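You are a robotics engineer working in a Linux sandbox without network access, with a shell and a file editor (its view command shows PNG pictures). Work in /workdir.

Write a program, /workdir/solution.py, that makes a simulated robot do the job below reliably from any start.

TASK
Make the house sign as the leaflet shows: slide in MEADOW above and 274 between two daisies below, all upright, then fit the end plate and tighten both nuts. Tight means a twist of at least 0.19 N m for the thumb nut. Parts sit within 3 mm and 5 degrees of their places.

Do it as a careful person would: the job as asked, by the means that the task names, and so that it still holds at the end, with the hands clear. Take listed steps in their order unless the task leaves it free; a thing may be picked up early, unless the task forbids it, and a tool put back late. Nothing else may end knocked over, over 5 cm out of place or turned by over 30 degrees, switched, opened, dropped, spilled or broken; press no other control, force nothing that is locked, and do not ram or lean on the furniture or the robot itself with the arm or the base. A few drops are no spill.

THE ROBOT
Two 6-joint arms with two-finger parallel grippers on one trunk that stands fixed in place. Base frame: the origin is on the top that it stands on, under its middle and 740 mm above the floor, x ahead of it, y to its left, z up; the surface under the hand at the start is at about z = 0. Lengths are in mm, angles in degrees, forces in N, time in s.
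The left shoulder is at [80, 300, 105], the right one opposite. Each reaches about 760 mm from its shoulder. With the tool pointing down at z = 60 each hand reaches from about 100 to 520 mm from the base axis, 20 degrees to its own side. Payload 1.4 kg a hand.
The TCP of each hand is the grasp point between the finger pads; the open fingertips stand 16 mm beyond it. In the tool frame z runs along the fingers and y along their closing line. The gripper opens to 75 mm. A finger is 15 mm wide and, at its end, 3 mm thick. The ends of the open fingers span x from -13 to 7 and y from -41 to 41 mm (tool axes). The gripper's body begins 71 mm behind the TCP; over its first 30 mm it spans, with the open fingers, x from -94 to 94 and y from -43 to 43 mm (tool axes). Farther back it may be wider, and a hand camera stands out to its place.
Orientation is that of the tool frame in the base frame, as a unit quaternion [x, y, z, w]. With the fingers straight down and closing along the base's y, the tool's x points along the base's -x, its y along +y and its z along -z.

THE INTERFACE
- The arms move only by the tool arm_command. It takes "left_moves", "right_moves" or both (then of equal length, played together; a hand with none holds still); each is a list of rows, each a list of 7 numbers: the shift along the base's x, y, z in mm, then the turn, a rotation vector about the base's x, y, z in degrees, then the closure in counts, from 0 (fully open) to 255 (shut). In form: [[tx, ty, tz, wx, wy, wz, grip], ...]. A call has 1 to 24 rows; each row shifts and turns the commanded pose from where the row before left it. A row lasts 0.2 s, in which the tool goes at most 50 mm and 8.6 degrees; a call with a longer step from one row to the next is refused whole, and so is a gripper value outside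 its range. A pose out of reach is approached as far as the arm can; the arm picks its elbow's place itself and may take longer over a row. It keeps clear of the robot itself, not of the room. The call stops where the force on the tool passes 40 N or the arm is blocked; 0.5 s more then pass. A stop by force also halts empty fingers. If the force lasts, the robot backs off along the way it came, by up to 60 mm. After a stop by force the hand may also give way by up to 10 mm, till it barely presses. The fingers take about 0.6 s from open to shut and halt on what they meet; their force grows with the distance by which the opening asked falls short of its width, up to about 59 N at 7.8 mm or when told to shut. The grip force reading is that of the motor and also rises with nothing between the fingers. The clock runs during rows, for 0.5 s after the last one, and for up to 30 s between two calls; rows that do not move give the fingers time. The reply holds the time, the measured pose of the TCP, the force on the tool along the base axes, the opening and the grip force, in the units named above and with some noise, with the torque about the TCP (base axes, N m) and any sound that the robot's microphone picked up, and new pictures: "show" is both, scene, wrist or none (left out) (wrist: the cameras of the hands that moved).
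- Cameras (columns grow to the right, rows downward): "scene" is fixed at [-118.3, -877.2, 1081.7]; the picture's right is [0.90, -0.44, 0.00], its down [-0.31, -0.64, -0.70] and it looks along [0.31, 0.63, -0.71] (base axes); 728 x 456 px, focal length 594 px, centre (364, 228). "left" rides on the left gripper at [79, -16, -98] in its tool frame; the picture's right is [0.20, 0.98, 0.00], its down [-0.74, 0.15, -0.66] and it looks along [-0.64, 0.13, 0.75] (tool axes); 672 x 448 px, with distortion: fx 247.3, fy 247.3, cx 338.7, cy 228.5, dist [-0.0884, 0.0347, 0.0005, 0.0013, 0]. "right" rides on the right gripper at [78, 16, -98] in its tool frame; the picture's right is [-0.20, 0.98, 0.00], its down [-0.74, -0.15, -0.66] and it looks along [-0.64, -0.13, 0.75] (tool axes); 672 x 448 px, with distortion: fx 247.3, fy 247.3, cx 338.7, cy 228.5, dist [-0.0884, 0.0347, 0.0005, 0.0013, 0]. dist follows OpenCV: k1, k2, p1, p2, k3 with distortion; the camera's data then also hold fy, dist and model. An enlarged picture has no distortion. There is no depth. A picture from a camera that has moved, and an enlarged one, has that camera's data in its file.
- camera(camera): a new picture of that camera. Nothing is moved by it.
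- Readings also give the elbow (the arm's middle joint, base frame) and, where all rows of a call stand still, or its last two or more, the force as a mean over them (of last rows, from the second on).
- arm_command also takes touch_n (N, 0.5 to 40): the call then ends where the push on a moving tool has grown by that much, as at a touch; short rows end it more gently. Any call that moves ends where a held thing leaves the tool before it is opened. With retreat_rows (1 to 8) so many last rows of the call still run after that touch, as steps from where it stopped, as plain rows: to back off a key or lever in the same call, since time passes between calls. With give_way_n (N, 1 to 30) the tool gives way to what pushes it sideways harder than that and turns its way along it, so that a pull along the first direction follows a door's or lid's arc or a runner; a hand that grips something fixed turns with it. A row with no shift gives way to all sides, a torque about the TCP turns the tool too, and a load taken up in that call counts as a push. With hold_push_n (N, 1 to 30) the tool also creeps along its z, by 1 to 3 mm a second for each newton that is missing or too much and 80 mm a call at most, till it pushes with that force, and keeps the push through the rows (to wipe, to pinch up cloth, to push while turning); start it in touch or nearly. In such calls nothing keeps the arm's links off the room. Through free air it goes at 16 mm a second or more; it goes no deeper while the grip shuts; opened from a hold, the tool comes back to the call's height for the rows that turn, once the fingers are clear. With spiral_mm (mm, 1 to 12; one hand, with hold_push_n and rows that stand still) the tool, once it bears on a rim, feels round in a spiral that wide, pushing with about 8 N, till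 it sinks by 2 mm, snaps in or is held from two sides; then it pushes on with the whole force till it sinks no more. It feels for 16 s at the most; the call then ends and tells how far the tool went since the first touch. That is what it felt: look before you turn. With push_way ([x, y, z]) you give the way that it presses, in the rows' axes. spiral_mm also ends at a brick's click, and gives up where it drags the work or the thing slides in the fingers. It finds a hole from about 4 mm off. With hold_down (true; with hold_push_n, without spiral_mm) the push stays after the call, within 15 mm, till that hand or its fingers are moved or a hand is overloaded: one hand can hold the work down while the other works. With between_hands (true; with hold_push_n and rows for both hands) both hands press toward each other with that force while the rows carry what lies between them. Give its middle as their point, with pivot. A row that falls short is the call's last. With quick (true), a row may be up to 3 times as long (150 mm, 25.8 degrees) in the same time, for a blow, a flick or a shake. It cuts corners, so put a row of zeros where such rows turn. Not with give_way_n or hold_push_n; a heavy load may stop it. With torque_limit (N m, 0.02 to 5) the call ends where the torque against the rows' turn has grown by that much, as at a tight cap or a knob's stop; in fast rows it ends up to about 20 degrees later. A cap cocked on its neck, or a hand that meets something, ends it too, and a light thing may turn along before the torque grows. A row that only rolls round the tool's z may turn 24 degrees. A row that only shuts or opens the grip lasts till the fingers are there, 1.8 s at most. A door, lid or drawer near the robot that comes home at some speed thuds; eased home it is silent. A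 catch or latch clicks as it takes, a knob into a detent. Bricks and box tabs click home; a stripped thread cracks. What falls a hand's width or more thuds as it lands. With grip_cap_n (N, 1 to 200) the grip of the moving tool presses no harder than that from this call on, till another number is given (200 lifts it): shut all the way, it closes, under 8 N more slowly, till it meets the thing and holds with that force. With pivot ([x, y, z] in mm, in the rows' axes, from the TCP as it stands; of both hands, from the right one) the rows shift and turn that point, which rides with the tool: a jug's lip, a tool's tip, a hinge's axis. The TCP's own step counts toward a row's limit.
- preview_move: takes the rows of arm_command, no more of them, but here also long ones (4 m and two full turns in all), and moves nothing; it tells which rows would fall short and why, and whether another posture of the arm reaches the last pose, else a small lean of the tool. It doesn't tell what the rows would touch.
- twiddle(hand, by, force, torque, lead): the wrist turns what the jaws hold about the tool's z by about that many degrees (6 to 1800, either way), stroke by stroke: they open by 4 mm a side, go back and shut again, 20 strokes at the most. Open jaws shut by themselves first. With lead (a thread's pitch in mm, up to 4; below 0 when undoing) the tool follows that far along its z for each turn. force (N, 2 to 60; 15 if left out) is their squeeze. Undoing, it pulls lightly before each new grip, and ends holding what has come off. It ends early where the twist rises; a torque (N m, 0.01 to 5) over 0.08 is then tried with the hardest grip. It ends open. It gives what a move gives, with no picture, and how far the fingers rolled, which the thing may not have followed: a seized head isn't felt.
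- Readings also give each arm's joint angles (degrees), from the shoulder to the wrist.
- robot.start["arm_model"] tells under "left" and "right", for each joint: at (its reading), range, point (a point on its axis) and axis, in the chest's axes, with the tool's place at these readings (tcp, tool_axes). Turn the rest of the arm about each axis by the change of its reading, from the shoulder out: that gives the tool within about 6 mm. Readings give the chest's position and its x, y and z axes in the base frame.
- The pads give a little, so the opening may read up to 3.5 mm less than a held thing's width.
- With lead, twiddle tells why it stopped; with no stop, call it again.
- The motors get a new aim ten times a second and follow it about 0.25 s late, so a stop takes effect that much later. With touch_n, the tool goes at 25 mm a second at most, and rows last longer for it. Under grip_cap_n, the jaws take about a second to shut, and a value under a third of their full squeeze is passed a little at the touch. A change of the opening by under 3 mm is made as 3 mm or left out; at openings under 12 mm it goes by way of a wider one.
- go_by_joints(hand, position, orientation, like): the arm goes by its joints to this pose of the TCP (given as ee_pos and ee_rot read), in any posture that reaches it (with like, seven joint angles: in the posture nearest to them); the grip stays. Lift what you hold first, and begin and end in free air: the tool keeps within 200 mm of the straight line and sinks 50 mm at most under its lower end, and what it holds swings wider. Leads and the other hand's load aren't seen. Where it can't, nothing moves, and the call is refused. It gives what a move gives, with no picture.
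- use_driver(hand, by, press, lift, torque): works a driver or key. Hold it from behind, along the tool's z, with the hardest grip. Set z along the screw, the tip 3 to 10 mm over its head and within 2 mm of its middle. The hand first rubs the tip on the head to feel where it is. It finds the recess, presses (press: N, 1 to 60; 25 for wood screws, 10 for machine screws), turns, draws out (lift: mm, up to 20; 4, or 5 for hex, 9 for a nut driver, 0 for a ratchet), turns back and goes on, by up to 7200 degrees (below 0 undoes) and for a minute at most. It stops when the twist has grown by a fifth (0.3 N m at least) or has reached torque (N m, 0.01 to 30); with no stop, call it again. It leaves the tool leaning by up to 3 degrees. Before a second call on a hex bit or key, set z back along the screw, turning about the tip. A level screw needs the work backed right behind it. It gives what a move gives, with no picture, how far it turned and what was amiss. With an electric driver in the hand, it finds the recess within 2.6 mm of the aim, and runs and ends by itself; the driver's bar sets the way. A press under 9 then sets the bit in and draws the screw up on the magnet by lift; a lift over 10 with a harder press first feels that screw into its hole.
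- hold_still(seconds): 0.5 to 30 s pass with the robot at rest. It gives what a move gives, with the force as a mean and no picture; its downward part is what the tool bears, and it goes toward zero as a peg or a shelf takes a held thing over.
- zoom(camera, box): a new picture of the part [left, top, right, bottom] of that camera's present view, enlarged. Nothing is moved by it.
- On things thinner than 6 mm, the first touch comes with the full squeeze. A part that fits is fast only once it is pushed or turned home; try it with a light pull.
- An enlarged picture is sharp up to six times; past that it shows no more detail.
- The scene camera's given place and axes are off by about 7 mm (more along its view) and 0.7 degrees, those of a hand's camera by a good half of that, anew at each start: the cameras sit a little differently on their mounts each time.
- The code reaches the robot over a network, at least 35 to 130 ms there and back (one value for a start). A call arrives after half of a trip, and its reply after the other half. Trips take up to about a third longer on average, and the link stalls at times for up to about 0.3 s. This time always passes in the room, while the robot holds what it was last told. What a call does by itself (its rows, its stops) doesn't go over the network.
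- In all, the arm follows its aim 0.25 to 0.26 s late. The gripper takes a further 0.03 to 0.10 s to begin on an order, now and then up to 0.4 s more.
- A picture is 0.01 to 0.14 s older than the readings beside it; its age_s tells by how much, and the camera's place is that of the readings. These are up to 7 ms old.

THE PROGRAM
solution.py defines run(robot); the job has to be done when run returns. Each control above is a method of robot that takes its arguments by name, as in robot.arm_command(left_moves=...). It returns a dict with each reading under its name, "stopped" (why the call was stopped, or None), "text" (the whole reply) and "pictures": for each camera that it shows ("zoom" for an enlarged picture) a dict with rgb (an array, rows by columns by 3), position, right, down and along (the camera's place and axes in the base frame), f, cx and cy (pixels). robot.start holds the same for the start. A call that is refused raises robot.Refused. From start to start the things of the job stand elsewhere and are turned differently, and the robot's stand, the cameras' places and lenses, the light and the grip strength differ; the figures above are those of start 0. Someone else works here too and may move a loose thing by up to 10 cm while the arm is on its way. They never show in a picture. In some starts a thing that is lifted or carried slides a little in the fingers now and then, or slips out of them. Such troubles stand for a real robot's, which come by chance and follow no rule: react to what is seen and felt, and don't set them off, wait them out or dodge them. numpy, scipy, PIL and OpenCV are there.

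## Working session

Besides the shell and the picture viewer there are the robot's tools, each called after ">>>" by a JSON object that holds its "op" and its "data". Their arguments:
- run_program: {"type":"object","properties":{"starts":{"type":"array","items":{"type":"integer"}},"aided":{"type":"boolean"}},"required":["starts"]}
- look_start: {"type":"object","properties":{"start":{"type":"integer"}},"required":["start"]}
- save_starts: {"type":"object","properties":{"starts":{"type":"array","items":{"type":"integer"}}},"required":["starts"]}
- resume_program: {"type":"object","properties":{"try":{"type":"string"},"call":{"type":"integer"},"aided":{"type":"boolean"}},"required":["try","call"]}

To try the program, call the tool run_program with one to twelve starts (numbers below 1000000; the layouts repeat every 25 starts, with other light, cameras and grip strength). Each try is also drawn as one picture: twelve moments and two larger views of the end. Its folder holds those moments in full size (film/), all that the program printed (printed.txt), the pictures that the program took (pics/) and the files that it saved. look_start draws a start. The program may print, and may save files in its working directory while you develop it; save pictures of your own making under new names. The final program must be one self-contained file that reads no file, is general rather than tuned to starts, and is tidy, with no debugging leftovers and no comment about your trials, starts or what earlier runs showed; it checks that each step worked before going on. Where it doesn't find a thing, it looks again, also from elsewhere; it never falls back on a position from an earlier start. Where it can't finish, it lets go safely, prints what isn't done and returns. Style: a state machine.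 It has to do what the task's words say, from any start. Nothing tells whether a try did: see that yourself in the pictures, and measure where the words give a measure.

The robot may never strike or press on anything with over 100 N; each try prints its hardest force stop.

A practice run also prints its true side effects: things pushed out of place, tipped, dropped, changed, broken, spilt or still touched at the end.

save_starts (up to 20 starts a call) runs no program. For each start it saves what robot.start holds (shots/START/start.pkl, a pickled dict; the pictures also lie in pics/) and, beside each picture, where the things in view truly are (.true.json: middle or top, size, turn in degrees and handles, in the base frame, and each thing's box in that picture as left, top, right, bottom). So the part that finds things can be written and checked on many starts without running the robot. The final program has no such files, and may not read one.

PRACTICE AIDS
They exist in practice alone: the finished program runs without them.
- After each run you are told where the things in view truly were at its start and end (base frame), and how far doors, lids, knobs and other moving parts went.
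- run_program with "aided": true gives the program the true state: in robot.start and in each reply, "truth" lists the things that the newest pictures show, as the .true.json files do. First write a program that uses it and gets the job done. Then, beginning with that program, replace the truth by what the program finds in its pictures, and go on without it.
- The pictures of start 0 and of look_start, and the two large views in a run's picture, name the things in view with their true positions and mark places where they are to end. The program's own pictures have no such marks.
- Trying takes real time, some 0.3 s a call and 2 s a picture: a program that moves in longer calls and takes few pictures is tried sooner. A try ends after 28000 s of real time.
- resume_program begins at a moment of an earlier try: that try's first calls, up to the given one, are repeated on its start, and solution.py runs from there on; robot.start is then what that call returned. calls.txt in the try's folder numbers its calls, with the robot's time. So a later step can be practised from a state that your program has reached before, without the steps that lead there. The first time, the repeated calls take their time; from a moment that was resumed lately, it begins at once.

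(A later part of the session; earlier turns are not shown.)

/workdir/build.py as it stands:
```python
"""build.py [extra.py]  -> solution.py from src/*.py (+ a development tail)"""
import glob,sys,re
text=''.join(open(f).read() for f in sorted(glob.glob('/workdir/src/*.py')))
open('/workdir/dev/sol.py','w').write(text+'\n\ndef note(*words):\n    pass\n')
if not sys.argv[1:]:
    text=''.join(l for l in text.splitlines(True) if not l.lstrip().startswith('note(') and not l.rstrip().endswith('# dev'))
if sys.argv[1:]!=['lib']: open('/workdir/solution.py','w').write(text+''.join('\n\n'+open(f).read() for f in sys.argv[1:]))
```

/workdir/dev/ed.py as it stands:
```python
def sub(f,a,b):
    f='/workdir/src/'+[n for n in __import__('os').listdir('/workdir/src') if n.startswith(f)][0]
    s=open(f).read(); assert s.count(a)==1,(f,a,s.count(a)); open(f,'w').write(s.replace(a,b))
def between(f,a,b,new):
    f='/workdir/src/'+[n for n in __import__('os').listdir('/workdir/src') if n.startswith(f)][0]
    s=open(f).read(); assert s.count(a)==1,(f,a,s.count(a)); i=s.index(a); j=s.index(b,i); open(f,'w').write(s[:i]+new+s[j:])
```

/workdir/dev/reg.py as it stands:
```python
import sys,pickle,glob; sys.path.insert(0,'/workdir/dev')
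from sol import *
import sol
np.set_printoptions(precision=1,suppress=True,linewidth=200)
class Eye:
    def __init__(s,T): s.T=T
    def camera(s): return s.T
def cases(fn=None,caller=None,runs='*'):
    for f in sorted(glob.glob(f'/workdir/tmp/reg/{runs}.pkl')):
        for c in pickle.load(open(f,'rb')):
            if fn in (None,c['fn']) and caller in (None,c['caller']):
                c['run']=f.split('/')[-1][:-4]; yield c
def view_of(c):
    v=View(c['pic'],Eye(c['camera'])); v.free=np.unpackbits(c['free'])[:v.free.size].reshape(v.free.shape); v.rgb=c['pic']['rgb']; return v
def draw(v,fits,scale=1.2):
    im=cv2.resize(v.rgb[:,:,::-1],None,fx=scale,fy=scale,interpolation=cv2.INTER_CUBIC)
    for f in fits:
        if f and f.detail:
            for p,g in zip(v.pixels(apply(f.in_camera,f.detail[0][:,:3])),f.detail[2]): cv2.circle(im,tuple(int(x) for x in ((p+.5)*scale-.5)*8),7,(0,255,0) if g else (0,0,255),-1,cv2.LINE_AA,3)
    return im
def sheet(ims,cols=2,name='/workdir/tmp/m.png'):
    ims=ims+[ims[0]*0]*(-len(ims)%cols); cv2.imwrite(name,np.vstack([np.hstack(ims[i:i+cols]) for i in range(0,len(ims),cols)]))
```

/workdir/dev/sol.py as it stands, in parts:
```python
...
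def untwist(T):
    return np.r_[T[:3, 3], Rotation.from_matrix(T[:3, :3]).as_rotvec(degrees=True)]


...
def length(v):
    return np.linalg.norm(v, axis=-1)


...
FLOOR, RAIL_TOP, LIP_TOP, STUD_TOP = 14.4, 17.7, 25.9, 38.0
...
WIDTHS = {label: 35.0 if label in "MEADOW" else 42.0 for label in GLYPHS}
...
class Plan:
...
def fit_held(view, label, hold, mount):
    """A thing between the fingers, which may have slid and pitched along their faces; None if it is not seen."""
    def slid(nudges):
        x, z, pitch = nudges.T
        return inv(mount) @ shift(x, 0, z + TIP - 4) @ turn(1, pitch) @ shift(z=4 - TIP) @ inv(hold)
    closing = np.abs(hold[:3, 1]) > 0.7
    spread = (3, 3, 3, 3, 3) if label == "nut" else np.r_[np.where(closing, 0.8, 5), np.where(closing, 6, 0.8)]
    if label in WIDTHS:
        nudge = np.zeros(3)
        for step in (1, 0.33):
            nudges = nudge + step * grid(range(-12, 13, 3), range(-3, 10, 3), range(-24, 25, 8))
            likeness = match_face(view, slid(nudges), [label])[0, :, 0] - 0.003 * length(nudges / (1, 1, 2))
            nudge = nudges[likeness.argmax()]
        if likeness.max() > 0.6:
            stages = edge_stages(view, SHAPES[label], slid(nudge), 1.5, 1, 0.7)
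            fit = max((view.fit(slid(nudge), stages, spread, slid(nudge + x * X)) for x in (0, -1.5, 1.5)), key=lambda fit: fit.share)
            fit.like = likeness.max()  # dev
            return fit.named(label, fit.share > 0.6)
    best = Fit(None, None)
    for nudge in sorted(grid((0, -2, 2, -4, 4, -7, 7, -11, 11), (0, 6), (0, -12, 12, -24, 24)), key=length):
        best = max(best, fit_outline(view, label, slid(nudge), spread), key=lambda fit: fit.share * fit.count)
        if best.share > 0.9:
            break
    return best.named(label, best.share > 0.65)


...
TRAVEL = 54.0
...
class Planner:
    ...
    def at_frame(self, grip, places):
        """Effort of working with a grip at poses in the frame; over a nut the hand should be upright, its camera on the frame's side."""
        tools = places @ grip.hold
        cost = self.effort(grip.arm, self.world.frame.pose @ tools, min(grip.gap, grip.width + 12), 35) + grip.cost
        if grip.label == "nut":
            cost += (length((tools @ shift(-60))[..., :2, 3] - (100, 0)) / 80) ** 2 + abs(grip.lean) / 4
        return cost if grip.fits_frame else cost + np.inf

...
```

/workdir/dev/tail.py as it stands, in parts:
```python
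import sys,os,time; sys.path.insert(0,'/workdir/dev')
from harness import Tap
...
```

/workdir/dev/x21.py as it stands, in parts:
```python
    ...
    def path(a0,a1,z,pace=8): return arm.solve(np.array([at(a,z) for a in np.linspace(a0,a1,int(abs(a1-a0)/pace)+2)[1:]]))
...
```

View /workdir/tmp/m.png

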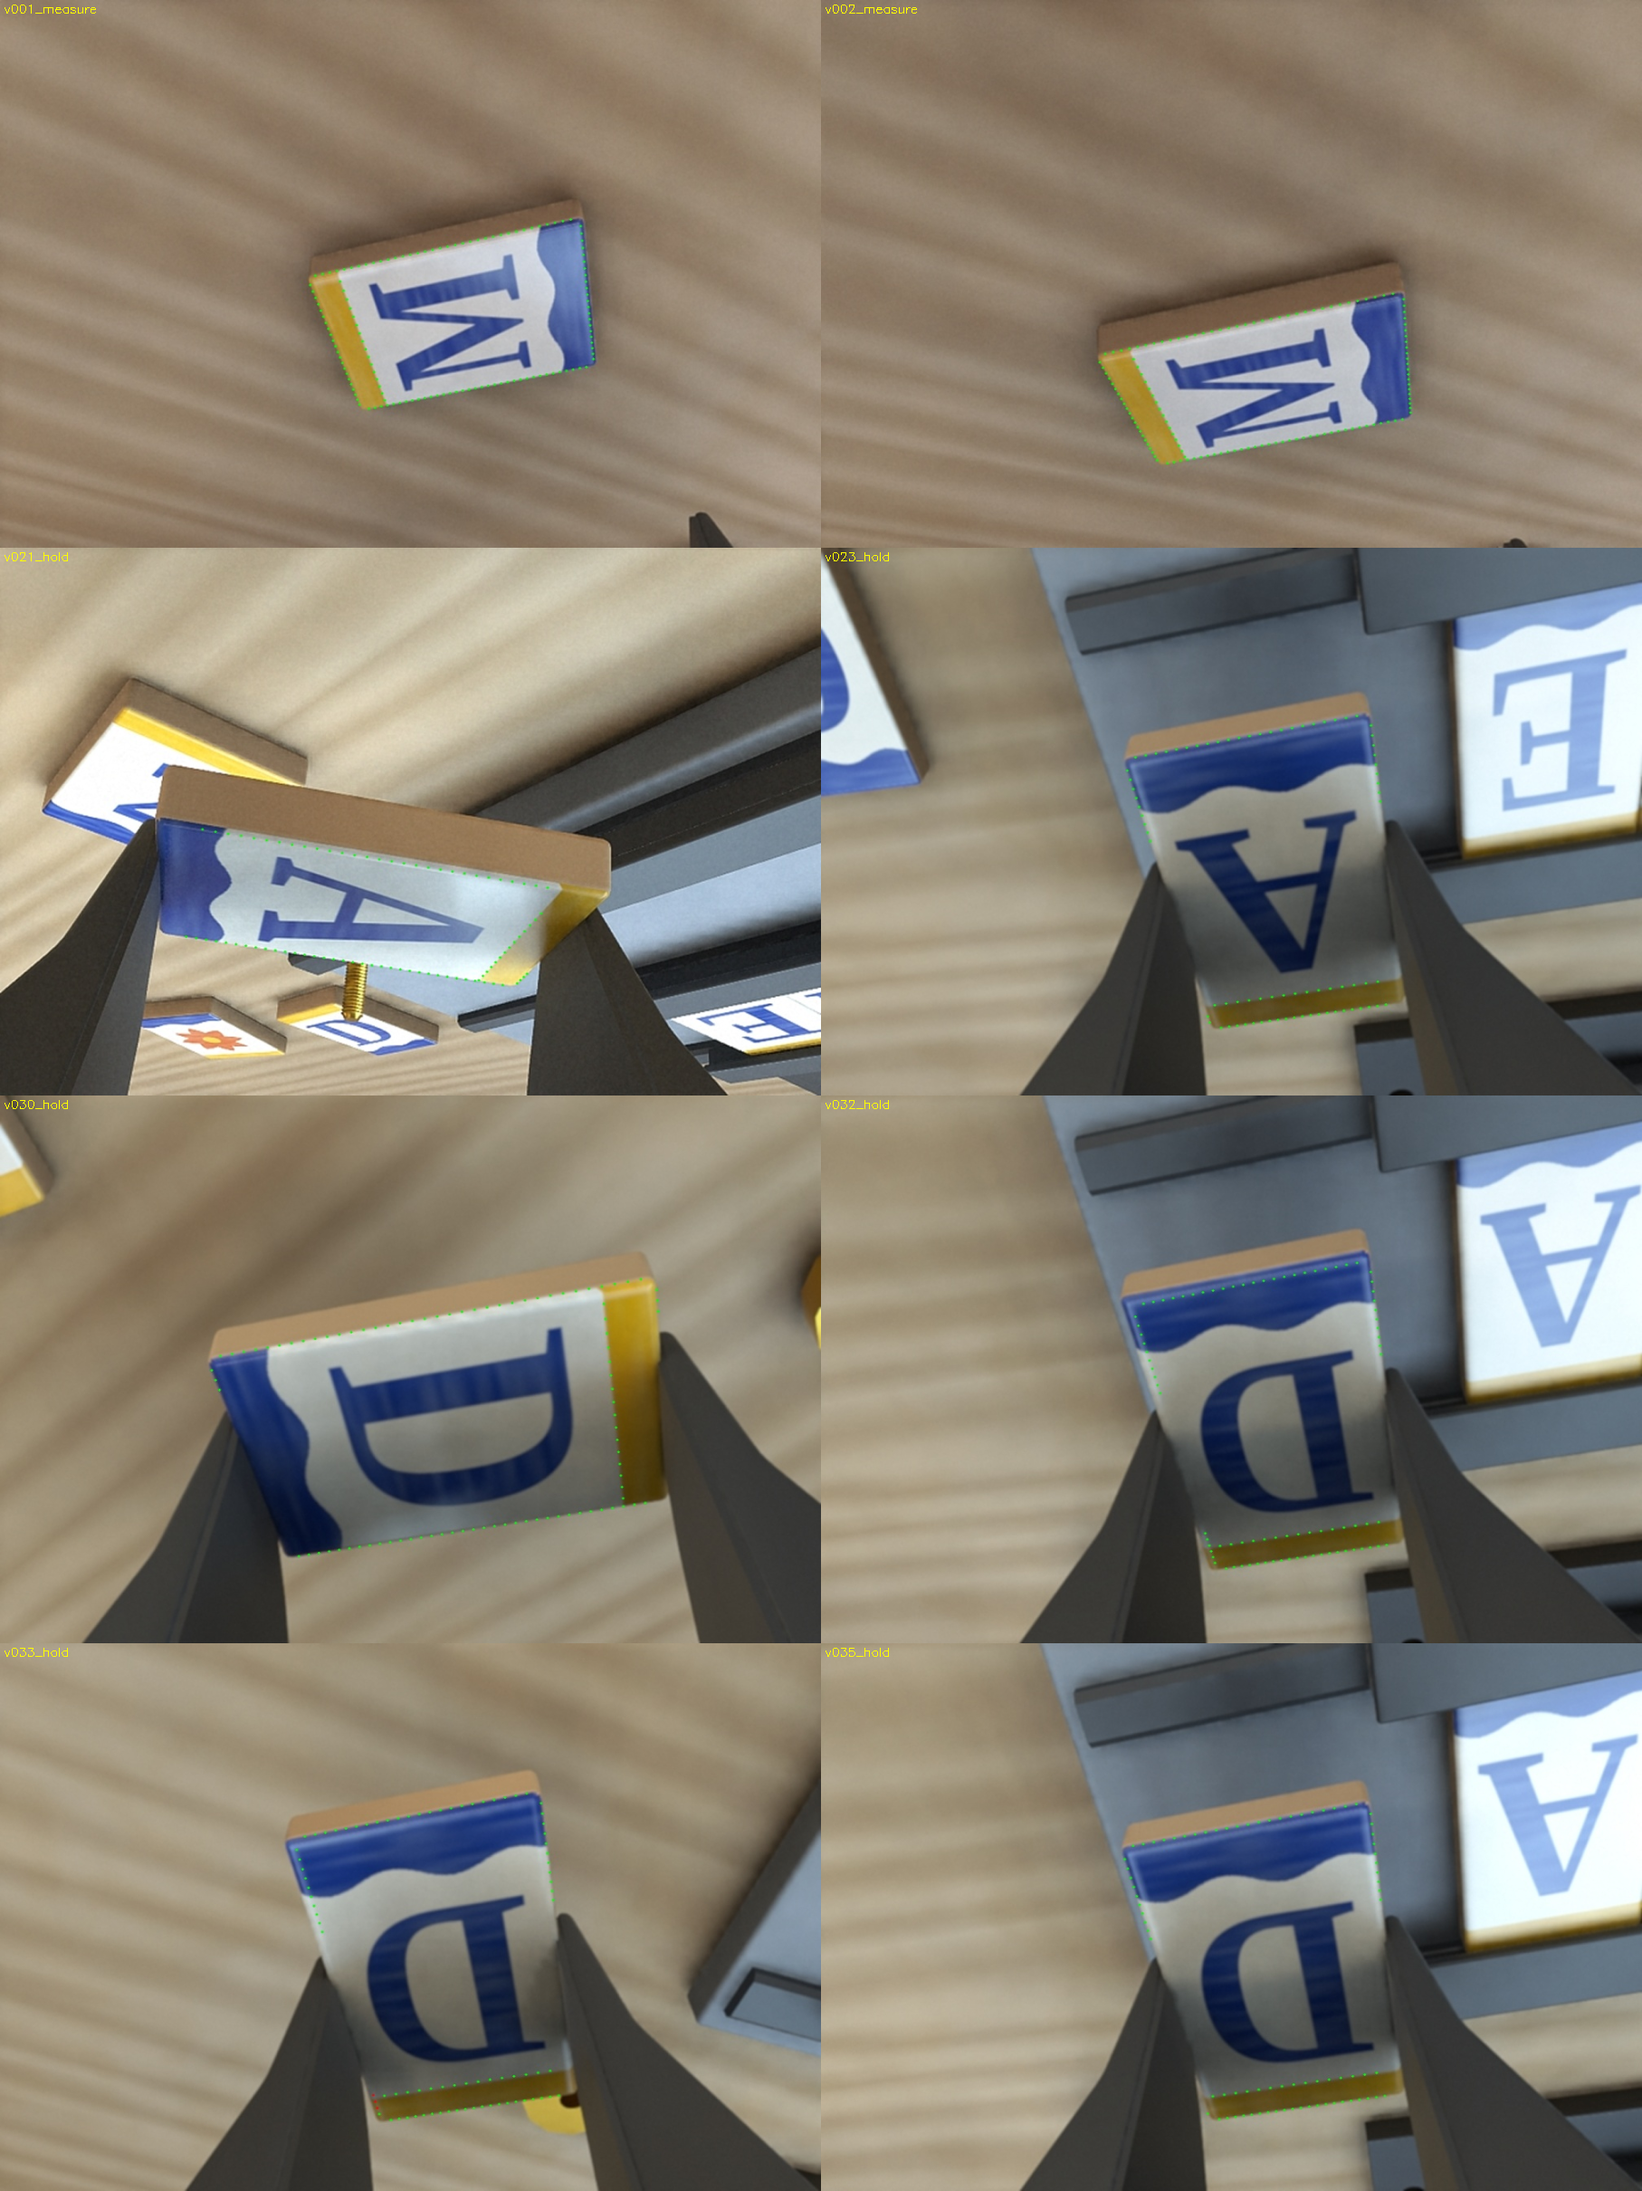

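```bash
cd /workdir; cat > tmp/e7.py <<'E'
import sys; sys.path.insert(0,'/workdir/dev')
from ed import *
sub('e','''            fit = max((view.fit(slid(nudge), stages, spread, slid(nudge + x * X)) for x in (0, -1.5, 1.5)), key=lambda fit: fit.share)
            fit.like = likeness.max()  # dev
''','''            fits = [view.fit(slid(nudge), stages, spread, slid(start)) for start in (nudge, nudge + 1.5 * X, nudge - 1.5 * X, 0 * X)]
            fit = max(fits, key=lambda fit: fit.share - 0.01 * length((fit.in_camera - slid(0 * X))[:3, 3]))
''')
sub('g','min(grip.gap, grip.width + 12), 35)','min(grip.gap, grip.width + 12), TRAVEL - FLOOR)')
E
python tmp/e7.py; python build.py lib; cd dev; cat > h12.py <<'E'
from reg import *
n=0;A=[];B=[]
for c in cases('fit_held','measure_hold','0[23][179]*'):
    label,hold,mount=c['args']
    if label not in WIDTHS: continue
    v=view_of(c); f=fit_held(v,*c['args']); n+=1
    a=c['res'] and untwist(hold@mount@c['res'][0]); b=f and untwist(hold@mount@f.in_camera)
    if a is None or b is None or np.abs(a-b)[:3].max()>0.8: print(c['run'],c['call'],label,a,c['res'] and round(float(c['res'][1]),2),b,f and round(float(f.share),2))
    if a is not None and b is not None: A.append(a);B.append(b)
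print(n,np.std(A,0),np.std(B,0))
E
python h12.py; cd ..; echo '{}' > dev/cfg.json; python build.py dev/tail.py
```

```text
029_start4 128 E [ 0.2  2.4 -1.9  0.9 -0.1  0.3] 0.97 [ 0.3  0.9 -0.5  1.3 -0.3  0.1] 1.0
029_start4 176 A [ 0.3  1.8 -0.9  1.5  0.   0. ] 0.97 [ 0.4  1.   0.   0.8 -0.1 -0.1] 1.0
029_start4 275 W [ 1.2  0.6  0.5 -0.1 -1.2  0.2] 1.0 [ 0.3  0.7 -0.1  0.  -3.4  0.1] 1.0
029_start4 404 7 [-0.6 -0.5  0.6 -0.4 -0.4 -0. ] 1.0 [ 0.3 -0.3  0.3  0.   0.8  0.2] 1.0
029_start6 243 O [ 0.4  2.5 -2.5  0.1  0.  -0. ] 1.0 [ 0.5  0.5 -0.1  3.2  0.1 -0. ] 0.99
029_start6 297 W [ 0.3  1.2 -1.   0.6 -0.1  0.1] 0.99 [ 0.3  0.5 -0.1 -0.1 -0.2  0. ] 1.0
029_start7 407 7 [ 0.4 -0.8  1.9 -1.3  0.  -0.2] 0.96 [ 0.5  0.1  0.5  0.6 -0.  -0. ] 1.0
031_start26 113 E [ 0.2  0.5 -1.2  1.4 -0.2  0.1] 0.96 [ 0.1 -0.2 -0.3  0.7 -0.2  0.2] 1.0
031_start26 162 A [ 0.3  3.3 -5.2  1.9  0.  -0. ] 0.92 [ 0.2  0.5 -1.8  0.1  0.  -0.1] 0.9
031_start26 286 W [ 1.5  0.2 -2.3 -0.2 -1.3  0.1] 1.0 [ 0.7 -0.3 -0.7  0.2  0.5  0.3] 1.0
031_start8 369 2 [ 0.3  1.3 -0.3 -0.9  0.   0.1] 1.0 [ 0.3  0.5  0.2  0.4 -0.1  0.1] 1.0
031_start8 496 daisy [ 0.4 -0.6  0.3  0.3  0.  -0. ] 1.0 [ 0.4  0.2 -0.2 -1.1  0.1 -0.1] 1.0
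031_start9 66 M [ 0.3 -2.4 -1.2 -1.   0.  -0.1] 0.93 [ 0.4 -1.5  0.  -0.1 -0.2  0.2] 1.0
031_start9 174 A [ 0.3  0.6 -3.1  3.2  0.1 -0.1] 0.88 [ 0.2 -0.3 -0.9 -0.5 -0.  -0.1] 0.99
145 [0.8 1.  1.1 0.9 0.4 0.2] [0.8 0.9 0.9 0.9 0.5 0.2]
```

```bash
cd /workdir; cat dev/cfg.json; grep -c "swayed" solution.py
```

```text
{}
1
```

>>> {"op": "run_program", "data": {"starts": [13,17,19,20,21]}}

```text
start 13: the program ran to its end; ended at 1113 s after 743 calls; force stops 0; side effects: none; picture: runs/033_start13/film.png
truly, at the start (base frame, mm): slate sign frame middle [332.0, 214.0, 19.0], turned -92.0 degrees; letter m tile middle [175.0, 168.0, 4.0], turned -69.0 degrees; letter e tile middle [292.0, 493.0, 4.0], turned -100.0 degrees; letter a tile middle [375.0, 447.0, 4.0], turned -46.0 degrees; letter d tile middle [366.0, -36.0, 4.0], turned -131.0 degrees; letter o tile middle [184.0, 264.0, 4.0], turned 52.0 degrees; letter w tile middle [159.0, 89.0, 4.0], turned -112.0 degrees; daisy tile middle [192.0, 376.0, 4.0], turned 76.0 degrees; number two tile middle [492.0, -11.0, 4.0], turned 30.0 degrees; number seven tile middle [476.0, 470.0, 4.0], turned 163.0 degrees; number four tile middle [446.0, -142.0, 4.0], turned -107.0 degrees; daisy tile middle [342.0, -177.0, 4.0], turned -46.0 degrees; end plate middle [470.0, 233.0, 10.0], turned -9.0 degrees; thumb nut middle [478.0, 347.0, 7.0], turned -93.0 degrees; thumb nut middle [501.0, 102.0, 7.0], turned -158.0 degrees; sun picture tile middle [368.0, -367.0, 5.0], turned 2.0 degrees
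truly, at the end (base frame, mm): slate sign frame middle [333.0, 214.0, 19.0], turned -91.0 degrees; letter m tile middle [368.0, 302.0, 18.0], turned -91.0 degrees; letter e tile middle [367.0, 267.0, 18.0], turned -91.0 degrees; letter a tile middle [367.0, 232.0, 18.0], turned -91.0 degrees; letter d tile middle [366.0, 197.0, 18.0], turned -92.0 degrees; letter o tile middle [365.0, 162.0, 18.0], turned -92.0 degrees; letter w tile middle [364.0, 128.0, 18.0], turned -92.0 degrees; daisy tile middle [298.0, 133.0, 18.0], turned -92.0 degrees; number two tile middle [301.0, 258.0, 18.0], turned -92.0 degrees; number seven tile middle [300.0, 216.0, 18.0], turned -92.0 degrees; number four tile middle [298.0, 174.0, 18.0], turned -92.0 degrees; daisy tile middle [302.0, 300.0, 18.0], turned -92.0 degrees; end plate middle [330.0, 82.0, 28.0], turned -91.0 degrees; thumb nut middle [396.0, 82.0, 32.0], turned 60.0 degrees; thumb nut middle [262.0, 85.0, 32.0], turned -154.0 degrees; pennant picture tile middle [274.0, -555.0, 5.0], turned -94.0 degrees
The sign is assembled and both nuts are tight.

start 17: the program ran to its end; ended at 1040 s after 688 calls; force stops 0; side effects: none; picture: runs/033_start17/film.png
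truly, at the start (base frame, mm): slate sign frame middle [331.0, -8.0, 19.0], turned -88.0 degrees; letter m tile middle [175.0, -8.0, 4.0], turned 25.0 degrees; letter e tile middle [153.0, 279.0, 4.0], turned 10.0 degrees; letter a tile middle [413.0, 249.0, 4.0], turned -127.0 degrees; letter d tile middle [338.0, -421.0, 4.0], turned 160.0 degrees; letter o tile middle [296.0, 238.0, 4.0], turned -91.0 degrees; letter w tile middle [262.0, -280.0, 4.0], turned 171.0 degrees; daisy tile middle [599.0, 295.0, 4.0], turned -124.0 degrees; number two tile middle [155.0, -185.0, 4.0], turned -156.0 degrees; number seven tile middle [494.0, 193.0, 4.0], turned -97.0 degrees; number four tile middle [487.0, -408.0, 4.0], turned 180.0 degrees; daisy tile middle [363.0, -312.0, 4.0], turned -4.0 degrees; end plate middle [484.0, 17.0, 10.0], turned 1.0 degrees; thumb nut middle [486.0, 135.0, 7.0], turned -130.0 degrees; thumb nut middle [454.0, -164.0, 7.0], turned -154.0 degrees; number five tile middle [369.0, 330.0, 4.0], turned -94.0 degrees
truly, at the end (base frame, mm): slate sign frame middle [332.0, -8.0, 19.0], turned -87.0 degrees; letter m tile middle [361.0, 82.0, 18.0], turned -87.0 degrees; letter e tile middle [363.0, 47.0, 18.0], turned -88.0 degrees; letter a tile middle [365.0, 12.0, 18.0], turned -88.0 degrees; letter d tile middle [366.0, -22.0, 18.0], turned -88.0 degrees; letter o tile middle [367.0, -57.0, 18.0], turned -88.0 degrees; letter w tile middle [369.0, -92.0, 18.0], turned -88.0 degrees; daisy tile middle [302.0, -92.0, 18.0], turned -88.0 degrees; number two tile middle [297.0, 34.0, 18.0], turned -88.0 degrees; number seven tile middle [299.0, -8.0, 18.0], turned -88.0 degrees; number four tile middle [301.0, -50.0, 18.0], turned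 -88.0 degrees; daisy tile middle [295.0, 75.0, 18.0], turned -88.0 degrees; end plate middle [338.0, -139.0, 28.0], turned -87.0 degrees; thumb nut middle [271.0, -142.0, 32.0], turned 172.0 degrees; thumb nut middle [405.0, -135.0, 32.0], turned -96.0 degrees; sail picture tile middle [274.0, -567.0, 5.0], turned -85.0 degrees
The sign is assembled and both nuts are tight.

start 19: the program ran to its end; ended at 1109 s after 725 calls; force stops 0; side effects: none; picture: runs/033_start19/film.png
truly, at the start (base frame, mm): slate sign frame middle [337.0, 324.0, 19.0], turned -89.0 degrees; letter m tile middle [233.0, -109.0, 4.0], turned 141.0 degrees; letter e tile middle [566.0, 607.0, 4.0], turned 0.0 degrees; letter a tile middle [101.0, 534.0, 4.0], turned -11.0 degrees; letter d tile middle [293.0, 42.0, 4.0], turned -84.0 degrees; letter o tile middle [232.0, 589.0, 4.0], turned 85.0 degrees; letter w tile middle [115.0, 133.0, 4.0], turned -145.0 degrees; daisy tile middle [191.0, 401.0, 4.0], turned -144.0 degrees; number two tile middle [152.0, 317.0, 4.0], turned -176.0 degrees; number seven tile middle [509.0, 681.0, 4.0], turned 79.0 degrees; number four tile middle [583.0, 53.0, 4.0], turned 158.0 degrees; daisy tile middle [362.0, -46.0, 4.0], turned 34.0 degrees; end plate middle [479.0, 310.0, 10.0], turned 1.0 degrees; thumb nut middle [495.0, 455.0, 7.0], turned 13.0 degrees; thumb nut middle [472.0, 200.0, 7.0], turned -6.0 degrees; sun picture tile middle [368.0, -267.0, 5.0], turned 2.0 degrees
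truly, at the end (base frame, mm): slate sign frame middle [338.0, 324.0, 19.0], turned -88.0 degrees; letter m tile middle [369.0, 413.0, 18.0], turned -88.0 degrees; letter e tile middle [369.0, 378.0, 18.0], turned -89.0 degrees; letter a tile middle [370.0, 344.0, 18.0], turned -89.0 degrees; letter d tile middle [372.0, 309.0, 18.0], turned -89.0 degrees; letter o tile middle [372.0, 274.0, 18.0], turned -89.0 degrees; letter w tile middle [373.0, 239.0, 18.0], turned -89.0 degrees; daisy tile middle [303.0, 408.0, 18.0], turned -89.0 degrees; number two tile middle [304.0, 366.0, 18.0], turned -89.0 degrees; number seven tile middle [305.0, 324.0, 18.0], turned -89.0 degrees; number four tile middle [306.0, 283.0, 18.0], turned -89.0 degrees; daisy tile middle [307.0, 241.0, 18.0], turned -89.0 degrees; end plate middle [341.0, 192.0, 28.0], turned 92.0 degrees; thumb nut middle [274.0, 191.0, 32.0], turned -66.0 degrees; thumb nut middle [408.0, 195.0, 32.0], turned 143.0 degrees; pennant picture tile middle [274.0, -455.0, 5.0], turned -94.0 degrees
The sign is assembled and both nuts are tight.

start 20: the program ran to its end; ended at 1116 s after 752 calls; force stops 0; side effects: none; picture: runs/033_start20/film.png
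truly, at the start (base frame, mm): slate sign frame middle [324.0, 310.0, 19.0], turned -90.0 degrees; letter m tile middle [421.0, -42.0, 4.0], turned -64.0 degrees; letter e tile middle [64.0, 517.0, 4.0], turned 0.0 degrees; letter a tile middle [620.0, 601.0, 4.0], turned -136.0 degrees; letter d tile middle [473.0, 119.0, 4.0], turned 25.0 degrees; letter o tile middle [181.0, 269.0, 4.0], turned -63.0 degrees; letter w tile middle [360.0, 26.0, 4.0], turned 82.0 degrees; daisy tile middle [288.0, 700.0, 4.0], turned 33.0 degrees; number two tile middle [92.0, 128.0, 4.0], turned -54.0 degrees; number seven tile middle [442.0, 606.0, 4.0], turned -165.0 degrees; number four tile middle [640.0, 3.0, 4.0], turned -48.0 degrees; end plate middle [481.0, 331.0, 10.0], turned 8.0 degrees; thumb nut middle [467.0, 533.0, 7.0], turned -18.0 degrees; thumb nut middle [461.0, 204.0, 7.0], turned 179.0 degrees; sun picture tile middle [368.0, -267.0, 5.0], turned 2.0 degrees; starfish picture tile middle [368.0, -361.0, 5.0], turned -93.0 degrees
truly, at the end (base frame, mm): slate sign frame middle [325.0, 310.0, 19.0], turned -90.0 degrees; letter m tile middle [357.0, 398.0, 18.0], turned -90.0 degrees; letter e tile middle [357.0, 363.0, 18.0], turned -90.0 degrees; letter a tile middle [357.0, 329.0, 18.0], turned -90.0 degrees; letter d tile middle [358.0, 294.0, 18.0], turned -90.0 degrees; letter o tile middle [358.0, 259.0, 18.0], turned -90.0 degrees; letter w tile middle [358.0, 224.0, 18.0], turned -90.0 degrees; daisy tile middle [291.0, 394.0, 18.0], turned -90.0 degrees; number two tile middle [291.0, 353.0, 18.0], turned -90.0 degrees; number seven tile middle [292.0, 311.0, 18.0], turned -90.0 degrees; number four tile middle [292.0, 269.0, 18.0], turned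 -90.0 degrees; daisy tile middle [292.0, 227.0, 18.0], turned -90.0 degrees; end plate middle [325.0, 179.0, 28.0], turned 90.0 degrees; thumb nut middle [258.0, 179.0, 32.0], turned -140.0 degrees; thumb nut middle [392.0, 179.0, 32.0], turned -41.0 degrees; pennant picture tile middle [274.0, -455.0, 5.0], turned -94.0 degrees
The sign is assembled and both nuts are tight.

start 21: the program ran to its end; ended at 1125 s after 728 calls; force stops 0; side effects: none; picture: runs/033_start21/film.png
truly, at the start (base frame, mm): slate sign frame middle [328.0, 125.0, 19.0], turned -89.0 degrees; letter m tile middle [473.0, -185.0, 4.0], turned 58.0 degrees; letter e tile middle [120.0, 37.0, 4.0], turned -138.0 degrees; letter a tile middle [138.0, 221.0, 4.0], turned 159.0 degrees; letter d tile middle [93.0, -111.0, 4.0], turned -64.0 degrees; letter o tile middle [287.0, 448.0, 4.0], turned -119.0 degrees; letter w tile middle [267.0, -158.0, 4.0], turned -7.0 degrees; daisy tile middle [312.0, 350.0, 4.0], turned 145.0 degrees; number two tile middle [473.0, -32.0, 4.0], turned 14.0 degrees; number seven tile middle [526.0, 403.0, 4.0], turned 178.0 degrees; number four tile middle [428.0, -329.0, 4.0], turned -84.0 degrees; daisy tile middle [384.0, -139.0, 4.0], turned -13.0 degrees; end plate middle [476.0, 125.0, 10.0], turned 161.0 degrees; thumb nut middle [500.0, 270.0, 7.0], turned -80.0 degrees; thumb nut middle [345.0, -77.0, 7.0], turned 177.0 degrees; number five tile middle [369.0, 430.0, 4.0], turned -94.0 degrees
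truly, at the end (base frame, mm): slate sign frame middle [328.0, 125.0, 19.0], turned -89.0 degrees; letter m tile middle [359.0, 214.0, 18.0], turned -88.0 degrees; letter e tile middle [360.0, 179.0, 18.0], turned -88.0 degrees; letter a tile middle [361.0, 144.0, 18.0], turned -88.0 degrees; letter d tile middle [362.0, 110.0, 18.0], turned -88.0 degrees; letter o tile middle [363.0, 75.0, 18.0], turned -88.0 degrees; letter w tile middle [363.0, 40.0, 18.0], turned -88.0 degrees; daisy tile middle [298.0, 42.0, 18.0], turned -89.0 degrees; number two tile middle [295.0, 167.0, 18.0], turned -89.0 degrees; number seven tile middle [296.0, 125.0, 18.0], turned -89.0 degrees; number four tile middle [297.0, 84.0, 18.0], turned -89.0 degrees; daisy tile middle [294.0, 209.0, 18.0], turned -89.0 degrees; end plate middle [332.0, -6.0, 28.0], turned 91.0 degrees; thumb nut middle [264.0, -7.0, 32.0], turned 36.0 degrees; thumb nut middle [398.0, -4.0, 32.0], turned -101.0 degrees; sail picture tile middle [274.0, -467.0, 5.0], turned -85.0 degrees
The sign is assembled and both nuts are tight.
```

```bash
cd /workdir; cp -r src tmp/src_v7; cat > dev/chk.sh <<'E'
for d in /workdir/runs/$1_start*; do echo == $(basename $d) $(grep -c take_again $d/log.txt) again; grep -n "SETBACK\|overview\|^dragged" $d/log.txt | cut -c1-140; awk '/^twist/{gsub(/[\[\],]/,"");if($5>m)m=$5} /^-- advance nut/{printf "twist %s; ",m;m=0} END{print ""}' $d/log.txt; done
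E
bash dev/chk.sh 033; cd dev; python g53.py '033*' | tail -12 | cut -c1-170;  python g53.py '033*' | head -5
```

```text
== 033_start13 1 again
twist 0.44; twist 0.41; 
== 033_start17 0 again
41:dragged [-18.   10.1   3.3] 5.15 [-2.2, 1.8, 4.0]
twist 0.4; twist 0.5; 
== 033_start19 0 again
112:SETBACK the fingers missed the D tile
118:SETBACK the D tile is not seen where it was
248:dragged [-20.6  -1.    2.7] 5.50 [-4.0, 0.7, 4.4]
374:SETBACK the fingers met something on the way down
twist 0.43; twist 0.37; 
== 033_start20 0 again
71:dragged [ 4.2  2.6 -6.3] 0.69 [3.1, 1.6, 0.6]
76:SETBACK the A tile is not seen where it was
89:dragged [7.7 2.5 0.9] 2.49 [3.3, 1.4, 1.0]
254:SETBACK the fingers missed the daisy tile
357:dragged [11.7  8.1  9.3] 4.34 [3.0, 2.4, 3.2]
twist 0.42; twist 0.36; 
== 033_start21 0 again
383:SETBACK the end plate does not go down on the studs
395:SETBACK the end plate does not go down on the studs
twist 0.52; twist 0.44; 
033_start21 7 [ 1.  -0.7  0.6] low -0.2 dy 1.8 [12.4 -0.8  0.5 -0.2] m 0.45 slide_tile advance
033_start21 D [1.6 0.8 0.7] low 0.6 dy 1.4 [12.9  0.3 -0.1 -0.8] m 0.42 slide_tile advance
033_start20 2 [-2.1 -1.3  0. ] low 0.3 dy 1.5 [12.7 -0.1 -0.   0. ] m 0.42 slide_tile advance
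033_start20 4 [ 0.  -0.   0.6] low 0.1 dy 1.5 [12.7 -0.1 -0.  -0.2] m 0.42 slide_tile advance
033_start19 2 [-1.1 -0.4  0.6] low 0.6 dy 1.7 [12.  -0.8  0.4  0.3] m 0.42 slide_tile advance
033_start19 daisy [-0.5 -0.   1.1] low 0.1 dy 1.7 [12.1 -0.8  0.5  0.4] m 0.42 slide_tile advance
033_start21 E [-1.6  1.5  1.6] low -0.7 dy 1.3 [12.8  0.4 -0.4 -0.1] m 0.40 slide_tile advance
033_start13 M [-1.6  0.7  0. ] low 0.1 dy 1.1 [12.6  0.9  0.4 -0.4] m 0.39 slide_tile advance
033_start17 E [1.9 0.3 0.5] low -0.2 dy 1.4 [12.2 -0.3 -0.3 -0.1] m 0.37 slide_tile advance
033_start20 D [-0.9  0.2 -0.4] low 0.3 dy 1.3 [13.6  0.  -0.2  0.1] m 0.37 slide_tile advance
[[-0.79, -0.24, -1.48, -0.06], [0.1, 0.8, -0.6, 0.23], [0.6, 1.15, -0.1, 0.32], [0.95, 1.5, 0.2, 0.42], [2.88, 1.99, 1.09, 0.55]]
[('033_start13', '7', np.float64(0.8142857142857153), 'take_again', 'choose')]
56
033_start13 7 [ 0.8 -0.9  0.8] low 1.1 dy 2.5 [11.7  1.2  4.5 -0.3] m 0.81 take_again choose
033_start19 daisy [ 0.5 -1.9 -0.3] low 1.4 dy 1.7 [12.2  0.8 -0.1 -0.2] m 0.55 slide_tile advance
033_start19 M [-1.5  0.4  1.3] low 0.7 dy 2.0 [12.4 -0.3  0.4  0. ] m 0.55 slide_tile advance
033_start13 7 [-0.4  0.   0.9] low 0.2 dy 1.9 [12.3 -0.   1.1 -0.1] m 0.54 slide_tile advance
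```

>>> {"op": "run_program", "data": {"starts": [12,22,23,24,25]}}

```text
start 12: the program ran to its end; ended at 921 s after 728 calls; force stops 0; side effects: none; picture: runs/034_start12/film.png
truly, at the start (base frame, mm): slate sign frame middle [401.0, 136.0, 19.0], turned 84.0 degrees; letter m tile middle [213.0, 79.0, 4.0], turned 95.0 degrees; letter e tile middle [632.0, 69.0, 4.0], turned -33.0 degrees; letter a tile middle [633.0, -87.0, 4.0], turned 91.0 degrees; letter d tile middle [352.0, -97.0, 4.0], turned 130.0 degrees; letter o tile middle [742.0, 140.0, 4.0], turned -119.0 degrees; letter w tile middle [128.0, -47.0, 4.0], turned 152.0 degrees; daisy tile middle [757.0, 14.0, 4.0], turned -79.0 degrees; number two tile middle [79.0, 110.0, 4.0], turned 56.0 degrees; number seven tile middle [722.0, -302.0, 4.0], turned 116.0 degrees; number four tile middle [138.0, -210.0, 4.0], turned 65.0 degrees; daisy tile middle [218.0, -20.0, 4.0], turned 147.0 degrees; end plate middle [390.0, -192.0, 10.0], turned -89.0 degrees; thumb nut middle [543.0, -172.0, 7.0], turned -128.0 degrees; thumb nut middle [263.0, -190.0, 7.0], turned 142.0 degrees; leaflet middle [433.0, -348.0, 133.0], turned 179.0 degrees
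truly, at the end (base frame, mm): slate sign frame middle [401.0, 136.0, 19.0], turned 84.0 degrees; letter m tile middle [359.0, 51.0, 18.0], turned 84.0 degrees; letter e tile middle [363.0, 86.0, 18.0], turned 84.0 degrees; letter a tile middle [366.0, 121.0, 18.0], turned 84.0 degrees; letter d tile middle [370.0, 155.0, 18.0], turned 84.0 degrees; letter o tile middle [373.0, 190.0, 18.0], turned 84.0 degrees; letter w tile middle [377.0, 224.0, 18.0], turned 84.0 degrees; daisy tile middle [757.0, 14.0, 4.0], turned -79.0 degrees; number two tile middle [442.0, 204.0, 18.0], turned 84.0 degrees; number seven tile middle [722.0, -302.0, 4.0], turned 116.0 degrees; number four tile middle [138.0, -210.0, 4.0], turned 65.0 degrees; daisy tile middle [437.0, 162.0, 18.0], turned 84.0 degrees; end plate middle [390.0, -192.0, 10.0], turned -89.0 degrees; thumb nut middle [622.0, -169.0, 7.0], turned -125.0 degrees; thumb nut middle [263.0, -190.0, 7.0], turned 142.0 degrees; leaflet middle [433.0, -348.0, 133.0], turned 179.0 degrees
Stopped, since the 7 tile is not found. Not in place: the 7 tile, the 4 tile, the daisy tile, the end plate, a thumb nut, a thumb nut

start 22: the program ran to its end; ended at 1219 s after 755 calls; force stops 0; side effects: none; picture: runs/034_start22/film.png
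truly, at the start (base frame, mm): slate sign frame middle [347.0, 198.0, 19.0], turned -90.0 degrees; letter m tile middle [123.0, -64.0, 4.0], turned 32.0 degrees; letter a tile middle [289.0, 431.0, 4.0], turned 169.0 degrees; letter d tile middle [548.0, -81.0, 4.0], turned 142.0 degrees; letter o tile middle [124.0, 448.0, 4.0], turned 49.0 degrees; letter w tile middle [267.0, -18.0, 4.0], turned 160.0 degrees; daisy tile middle [413.0, 603.0, 4.0], turned -81.0 degrees; number two tile middle [407.0, -8.0, 4.0], turned 101.0 degrees; number seven tile middle [449.0, 488.0, 4.0], turned 162.0 degrees; number four tile middle [263.0, -142.0, 4.0], turned -28.0 degrees; daisy tile middle [457.0, -221.0, 4.0], turned 135.0 degrees; end plate middle [480.0, 204.0, 10.0], turned -1.0 degrees; thumb nut middle [484.0, 324.0, 7.0], turned -60.0 degrees; thumb nut middle [464.0, 76.0, 7.0], turned 37.0 degrees; sun picture tile middle [368.0, -367.0, 5.0], turned 2.0 degrees; cloud picture tile middle [462.0, -367.0, 5.0], turned -177.0 degrees
truly, at the end (base frame, mm): slate sign frame middle [348.0, 198.0, 19.0], turned -90.0 degrees; letter m tile middle [381.0, 286.0, 18.0], turned -90.0 degrees; letter e tile middle [381.0, 251.0, 18.0], turned -90.0 degrees; letter a tile middle [381.0, 216.0, 18.0], turned -90.0 degrees; letter d tile middle [381.0, 182.0, 18.0], turned -90.0 degrees; letter o tile middle [381.0, 147.0, 18.0], turned -90.0 degrees; letter w tile middle [381.0, 112.0, 18.0], turned -90.0 degrees; daisy tile middle [315.0, 283.0, 18.0], turned -91.0 degrees; number two tile middle [315.0, 241.0, 18.0], turned -91.0 degrees; number seven tile middle [315.0, 199.0, 18.0], turned -91.0 degrees; number four tile middle [315.0, 157.0, 18.0], turned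 -91.0 degrees; daisy tile middle [314.0, 115.0, 18.0], turned -91.0 degrees; end plate middle [347.0, 66.0, 28.0], turned -90.0 degrees; thumb nut middle [414.0, 67.0, 32.0], turned -97.0 degrees; thumb nut middle [280.0, 67.0, 32.0], turned -165.0 degrees; pennant picture tile middle [274.0, -555.0, 5.0], turned -94.0 degrees
The sign is assembled and both nuts are tight.

start 23: the program ran to its end; ended at 1193 s after 727 calls; force stops 0; side effects: none; picture: runs/034_start23/film.png
truly, at the start (base frame, mm): slate sign frame middle [274.0, -40.0, 19.0], turned -90.0 degrees; letter e tile middle [7.0, 169.0, 4.0], turned 128.0 degrees; letter a tile middle [436.0, 244.0, 4.0], turned -28.0 degrees; letter d tile middle [465.0, -456.0, 4.0], turned 113.0 degrees; letter o tile middle [161.0, 186.0, 4.0], turned 156.0 degrees; letter w tile middle [88.0, -148.0, 4.0], turned 92.0 degrees; daisy tile middle [254.0, 351.0, 4.0], turned 16.0 degrees; number two tile middle [357.0, -262.0, 4.0], turned -152.0 degrees; number seven tile middle [315.0, 197.0, 4.0], turned -146.0 degrees; number four tile middle [346.0, -349.0, 4.0], turned -172.0 degrees; daisy tile middle [443.0, -302.0, 4.0], turned 121.0 degrees; end plate middle [431.0, -25.0, 10.0], turned 3.0 degrees; thumb nut middle [391.0, 146.0, 7.0], turned -74.0 degrees; thumb nut middle [439.0, -147.0, 7.0], turned -49.0 degrees; number five tile middle [319.0, 280.0, 4.0], turned -94.0 degrees; leaflet middle [581.0, -31.0, 133.0], turned -87.0 degrees
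truly, at the end (base frame, mm): slate sign frame middle [274.0, -40.0, 19.0], turned -90.0 degrees; letter m tile middle [308.0, 48.0, 18.0], turned -90.0 degrees; letter e tile middle [308.0, 13.0, 18.0], turned -90.0 degrees; letter a tile middle [308.0, -22.0, 18.0], turned -90.0 degrees; letter d tile middle [307.0, -56.0, 18.0], turned -90.0 degrees; letter o tile middle [307.0, -91.0, 18.0], turned -90.0 degrees; letter w tile middle [307.0, -126.0, 18.0], turned -90.0 degrees; daisy tile middle [241.0, 45.0, 18.0], turned -90.0 degrees; number two tile middle [241.0, 3.0, 18.0], turned -90.0 degrees; number seven tile middle [241.0, -39.0, 18.0], turned -90.0 degrees; number four tile middle [241.0, -81.0, 18.0], turned -90.0 degrees; daisy tile middle [241.0, -123.0, 18.0], turned -90.0 degrees; end plate middle [275.0, -172.0, 28.0], turned -90.0 degrees; thumb nut middle [207.0, -171.0, 32.0], turned -124.0 degrees; thumb nut middle [341.0, -171.0, 32.0], turned -52.0 degrees; sail picture tile middle [224.0, -617.0, 5.0], turned -85.0 degrees
The sign is assembled and both nuts are tight.

start 24: the program ran to its end; ended at 1301 s after 853 calls; force stops 0; side effects: none; picture: runs/034_start24/film.png
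truly, at the start (base frame, mm): slate sign frame middle [242.0, 76.0, 19.0], turned 166.0 degrees; letter m tile middle [369.0, -119.0, 4.0], turned -22.0 degrees; letter e tile middle [211.0, 312.0, 4.0], turned 91.0 degrees; letter a tile middle [183.0, 233.0, 4.0], turned 96.0 degrees; letter d tile middle [394.0, -251.0, 4.0], turned 83.0 degrees; letter o tile middle [464.0, 311.0, 4.0], turned -69.0 degrees; letter w tile middle [390.0, -335.0, 4.0], turned 84.0 degrees; daisy tile middle [171.0, 389.0, 4.0], turned 155.0 degrees; number two tile middle [253.0, -161.0, 4.0], turned -33.0 degrees; number seven tile middle [562.0, 358.0, 4.0], turned 39.0 degrees; number four tile middle [471.0, -292.0, 4.0], turned 150.0 degrees; daisy tile middle [521.0, -377.0, 4.0], turned 32.0 degrees; end plate middle [466.0, 19.0, 10.0], turned -5.0 degrees; thumb nut middle [466.0, 135.0, 7.0], turned -84.0 degrees; thumb nut middle [439.0, -181.0, 7.0], turned -171.0 degrees; number five tile middle [369.0, 330.0, 4.0], turned -94.0 degrees
truly, at the end (base frame, mm): slate sign frame middle [242.0, 76.0, 19.0], turned 166.0 degrees; letter m tile middle [319.0, 22.0, 18.0], turned 166.0 degrees; letter e tile middle [285.0, 31.0, 18.0], turned 166.0 degrees; letter a tile middle [251.0, 39.0, 18.0], turned 166.0 degrees; letter d tile middle [218.0, 48.0, 18.0], turned 166.0 degrees; letter o tile middle [184.0, 57.0, 18.0], turned 166.0 degrees; letter w tile middle [150.0, 66.0, 18.0], turned 166.0 degrees; daisy tile middle [170.0, 129.0, 18.0], turned 166.0 degrees; number two tile middle [291.0, 98.0, 18.0], turned 166.0 degrees; number seven tile middle [251.0, 109.0, 18.0], turned 166.0 degrees; number four tile middle [210.0, 119.0, 18.0], turned 166.0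 degrees; daisy tile middle [332.0, 88.0, 18.0], turned 166.0 degrees; end plate middle [115.0, 109.0, 28.0], turned -15.0 degrees; thumb nut middle [131.0, 174.0, 32.0], turned -43.0 degrees; thumb nut middle [98.0, 44.0, 32.0], turned -64.0 degrees; sail picture tile middle [274.0, -567.0, 5.0], turned -85.0 degrees
The sign is assembled and both nuts are tight.

start 25: the program ran to its end; ended at 1219 s after 798 calls; force stops 0; side effects: none; picture: runs/034_start25/film.png
truly, at the start (base frame, mm): slate sign frame middle [258.0, 13.0, 19.0], turned -180.0 degrees; letter m tile middle [425.0, -220.0, 4.0], turned -133.0 degrees; letter e tile middle [183.0, 236.0, 4.0], turned -132.0 degrees; letter a tile middle [275.0, 332.0, 4.0], turned -2.0 degrees; letter d tile middle [271.0, -296.0, 4.0], turned -57.0 degrees; letter o tile middle [311.0, 402.0, 4.0], turned -103.0 degrees; letter w tile middle [227.0, -409.0, 4.0], turned 10.0 degrees; daisy tile middle [293.0, 198.0, 4.0], turned -149.0 degrees; number two tile middle [425.0, -320.0, 4.0], turned 136.0 degrees; number seven tile middle [557.0, 396.0, 4.0], turned 90.0 degrees; number four tile middle [556.0, -284.0, 4.0], turned 155.0 degrees; daisy tile middle [264.0, -195.0, 4.0], turned -87.0 degrees; end plate middle [463.0, 84.0, 10.0], turned 1.0 degrees; thumb nut middle [399.0, 227.0, 7.0], turned 91.0 degrees; thumb nut middle [348.0, -146.0, 7.0], turned -90.0 degrees; number five tile middle [369.0, 330.0, 4.0], turned -94.0 degrees
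truly, at the end (base frame, mm): slate sign frame middle [257.0, 14.0, 19.0], turned 180.0 degrees; letter m tile middle [346.0, -19.0, 18.0], turned 180.0 degrees; letter e tile middle [311.0, -19.0, 18.0], turned 180.0 degrees; letter a tile middle [276.0, -19.0, 18.0], turned 180.0 degrees; letter d tile middle [241.0, -19.0, 18.0], turned 180.0 degrees; letter o tile middle [206.0, -19.0, 18.0], turned 180.0 degrees; letter w tile middle [172.0, -18.0, 18.0], turned 180.0 degrees; daisy tile middle [342.0, 47.0, 18.0], turned 180.0 degrees; number two tile middle [300.0, 47.0, 18.0], turned 180.0 degrees; number seven tile middle [259.0, 47.0, 18.0], turned 180.0 degrees; number four tile middle [217.0, 47.0, 18.0], turned 180.0 degrees; daisy tile middle [175.0, 47.0, 18.0], turned 180.0 degrees; end plate middle [126.0, 14.0, 28.0], turned 0.0 degrees; thumb nut middle [127.0, 81.0, 32.0], turned 17.0 degrees; thumb nut middle [126.0, -53.0, 32.0], turned -79.0 degrees; number five tile middle [369.0, 330.0, 4.0], turned -94.0 degrees
The sign is assembled and both nuts are tight.
```

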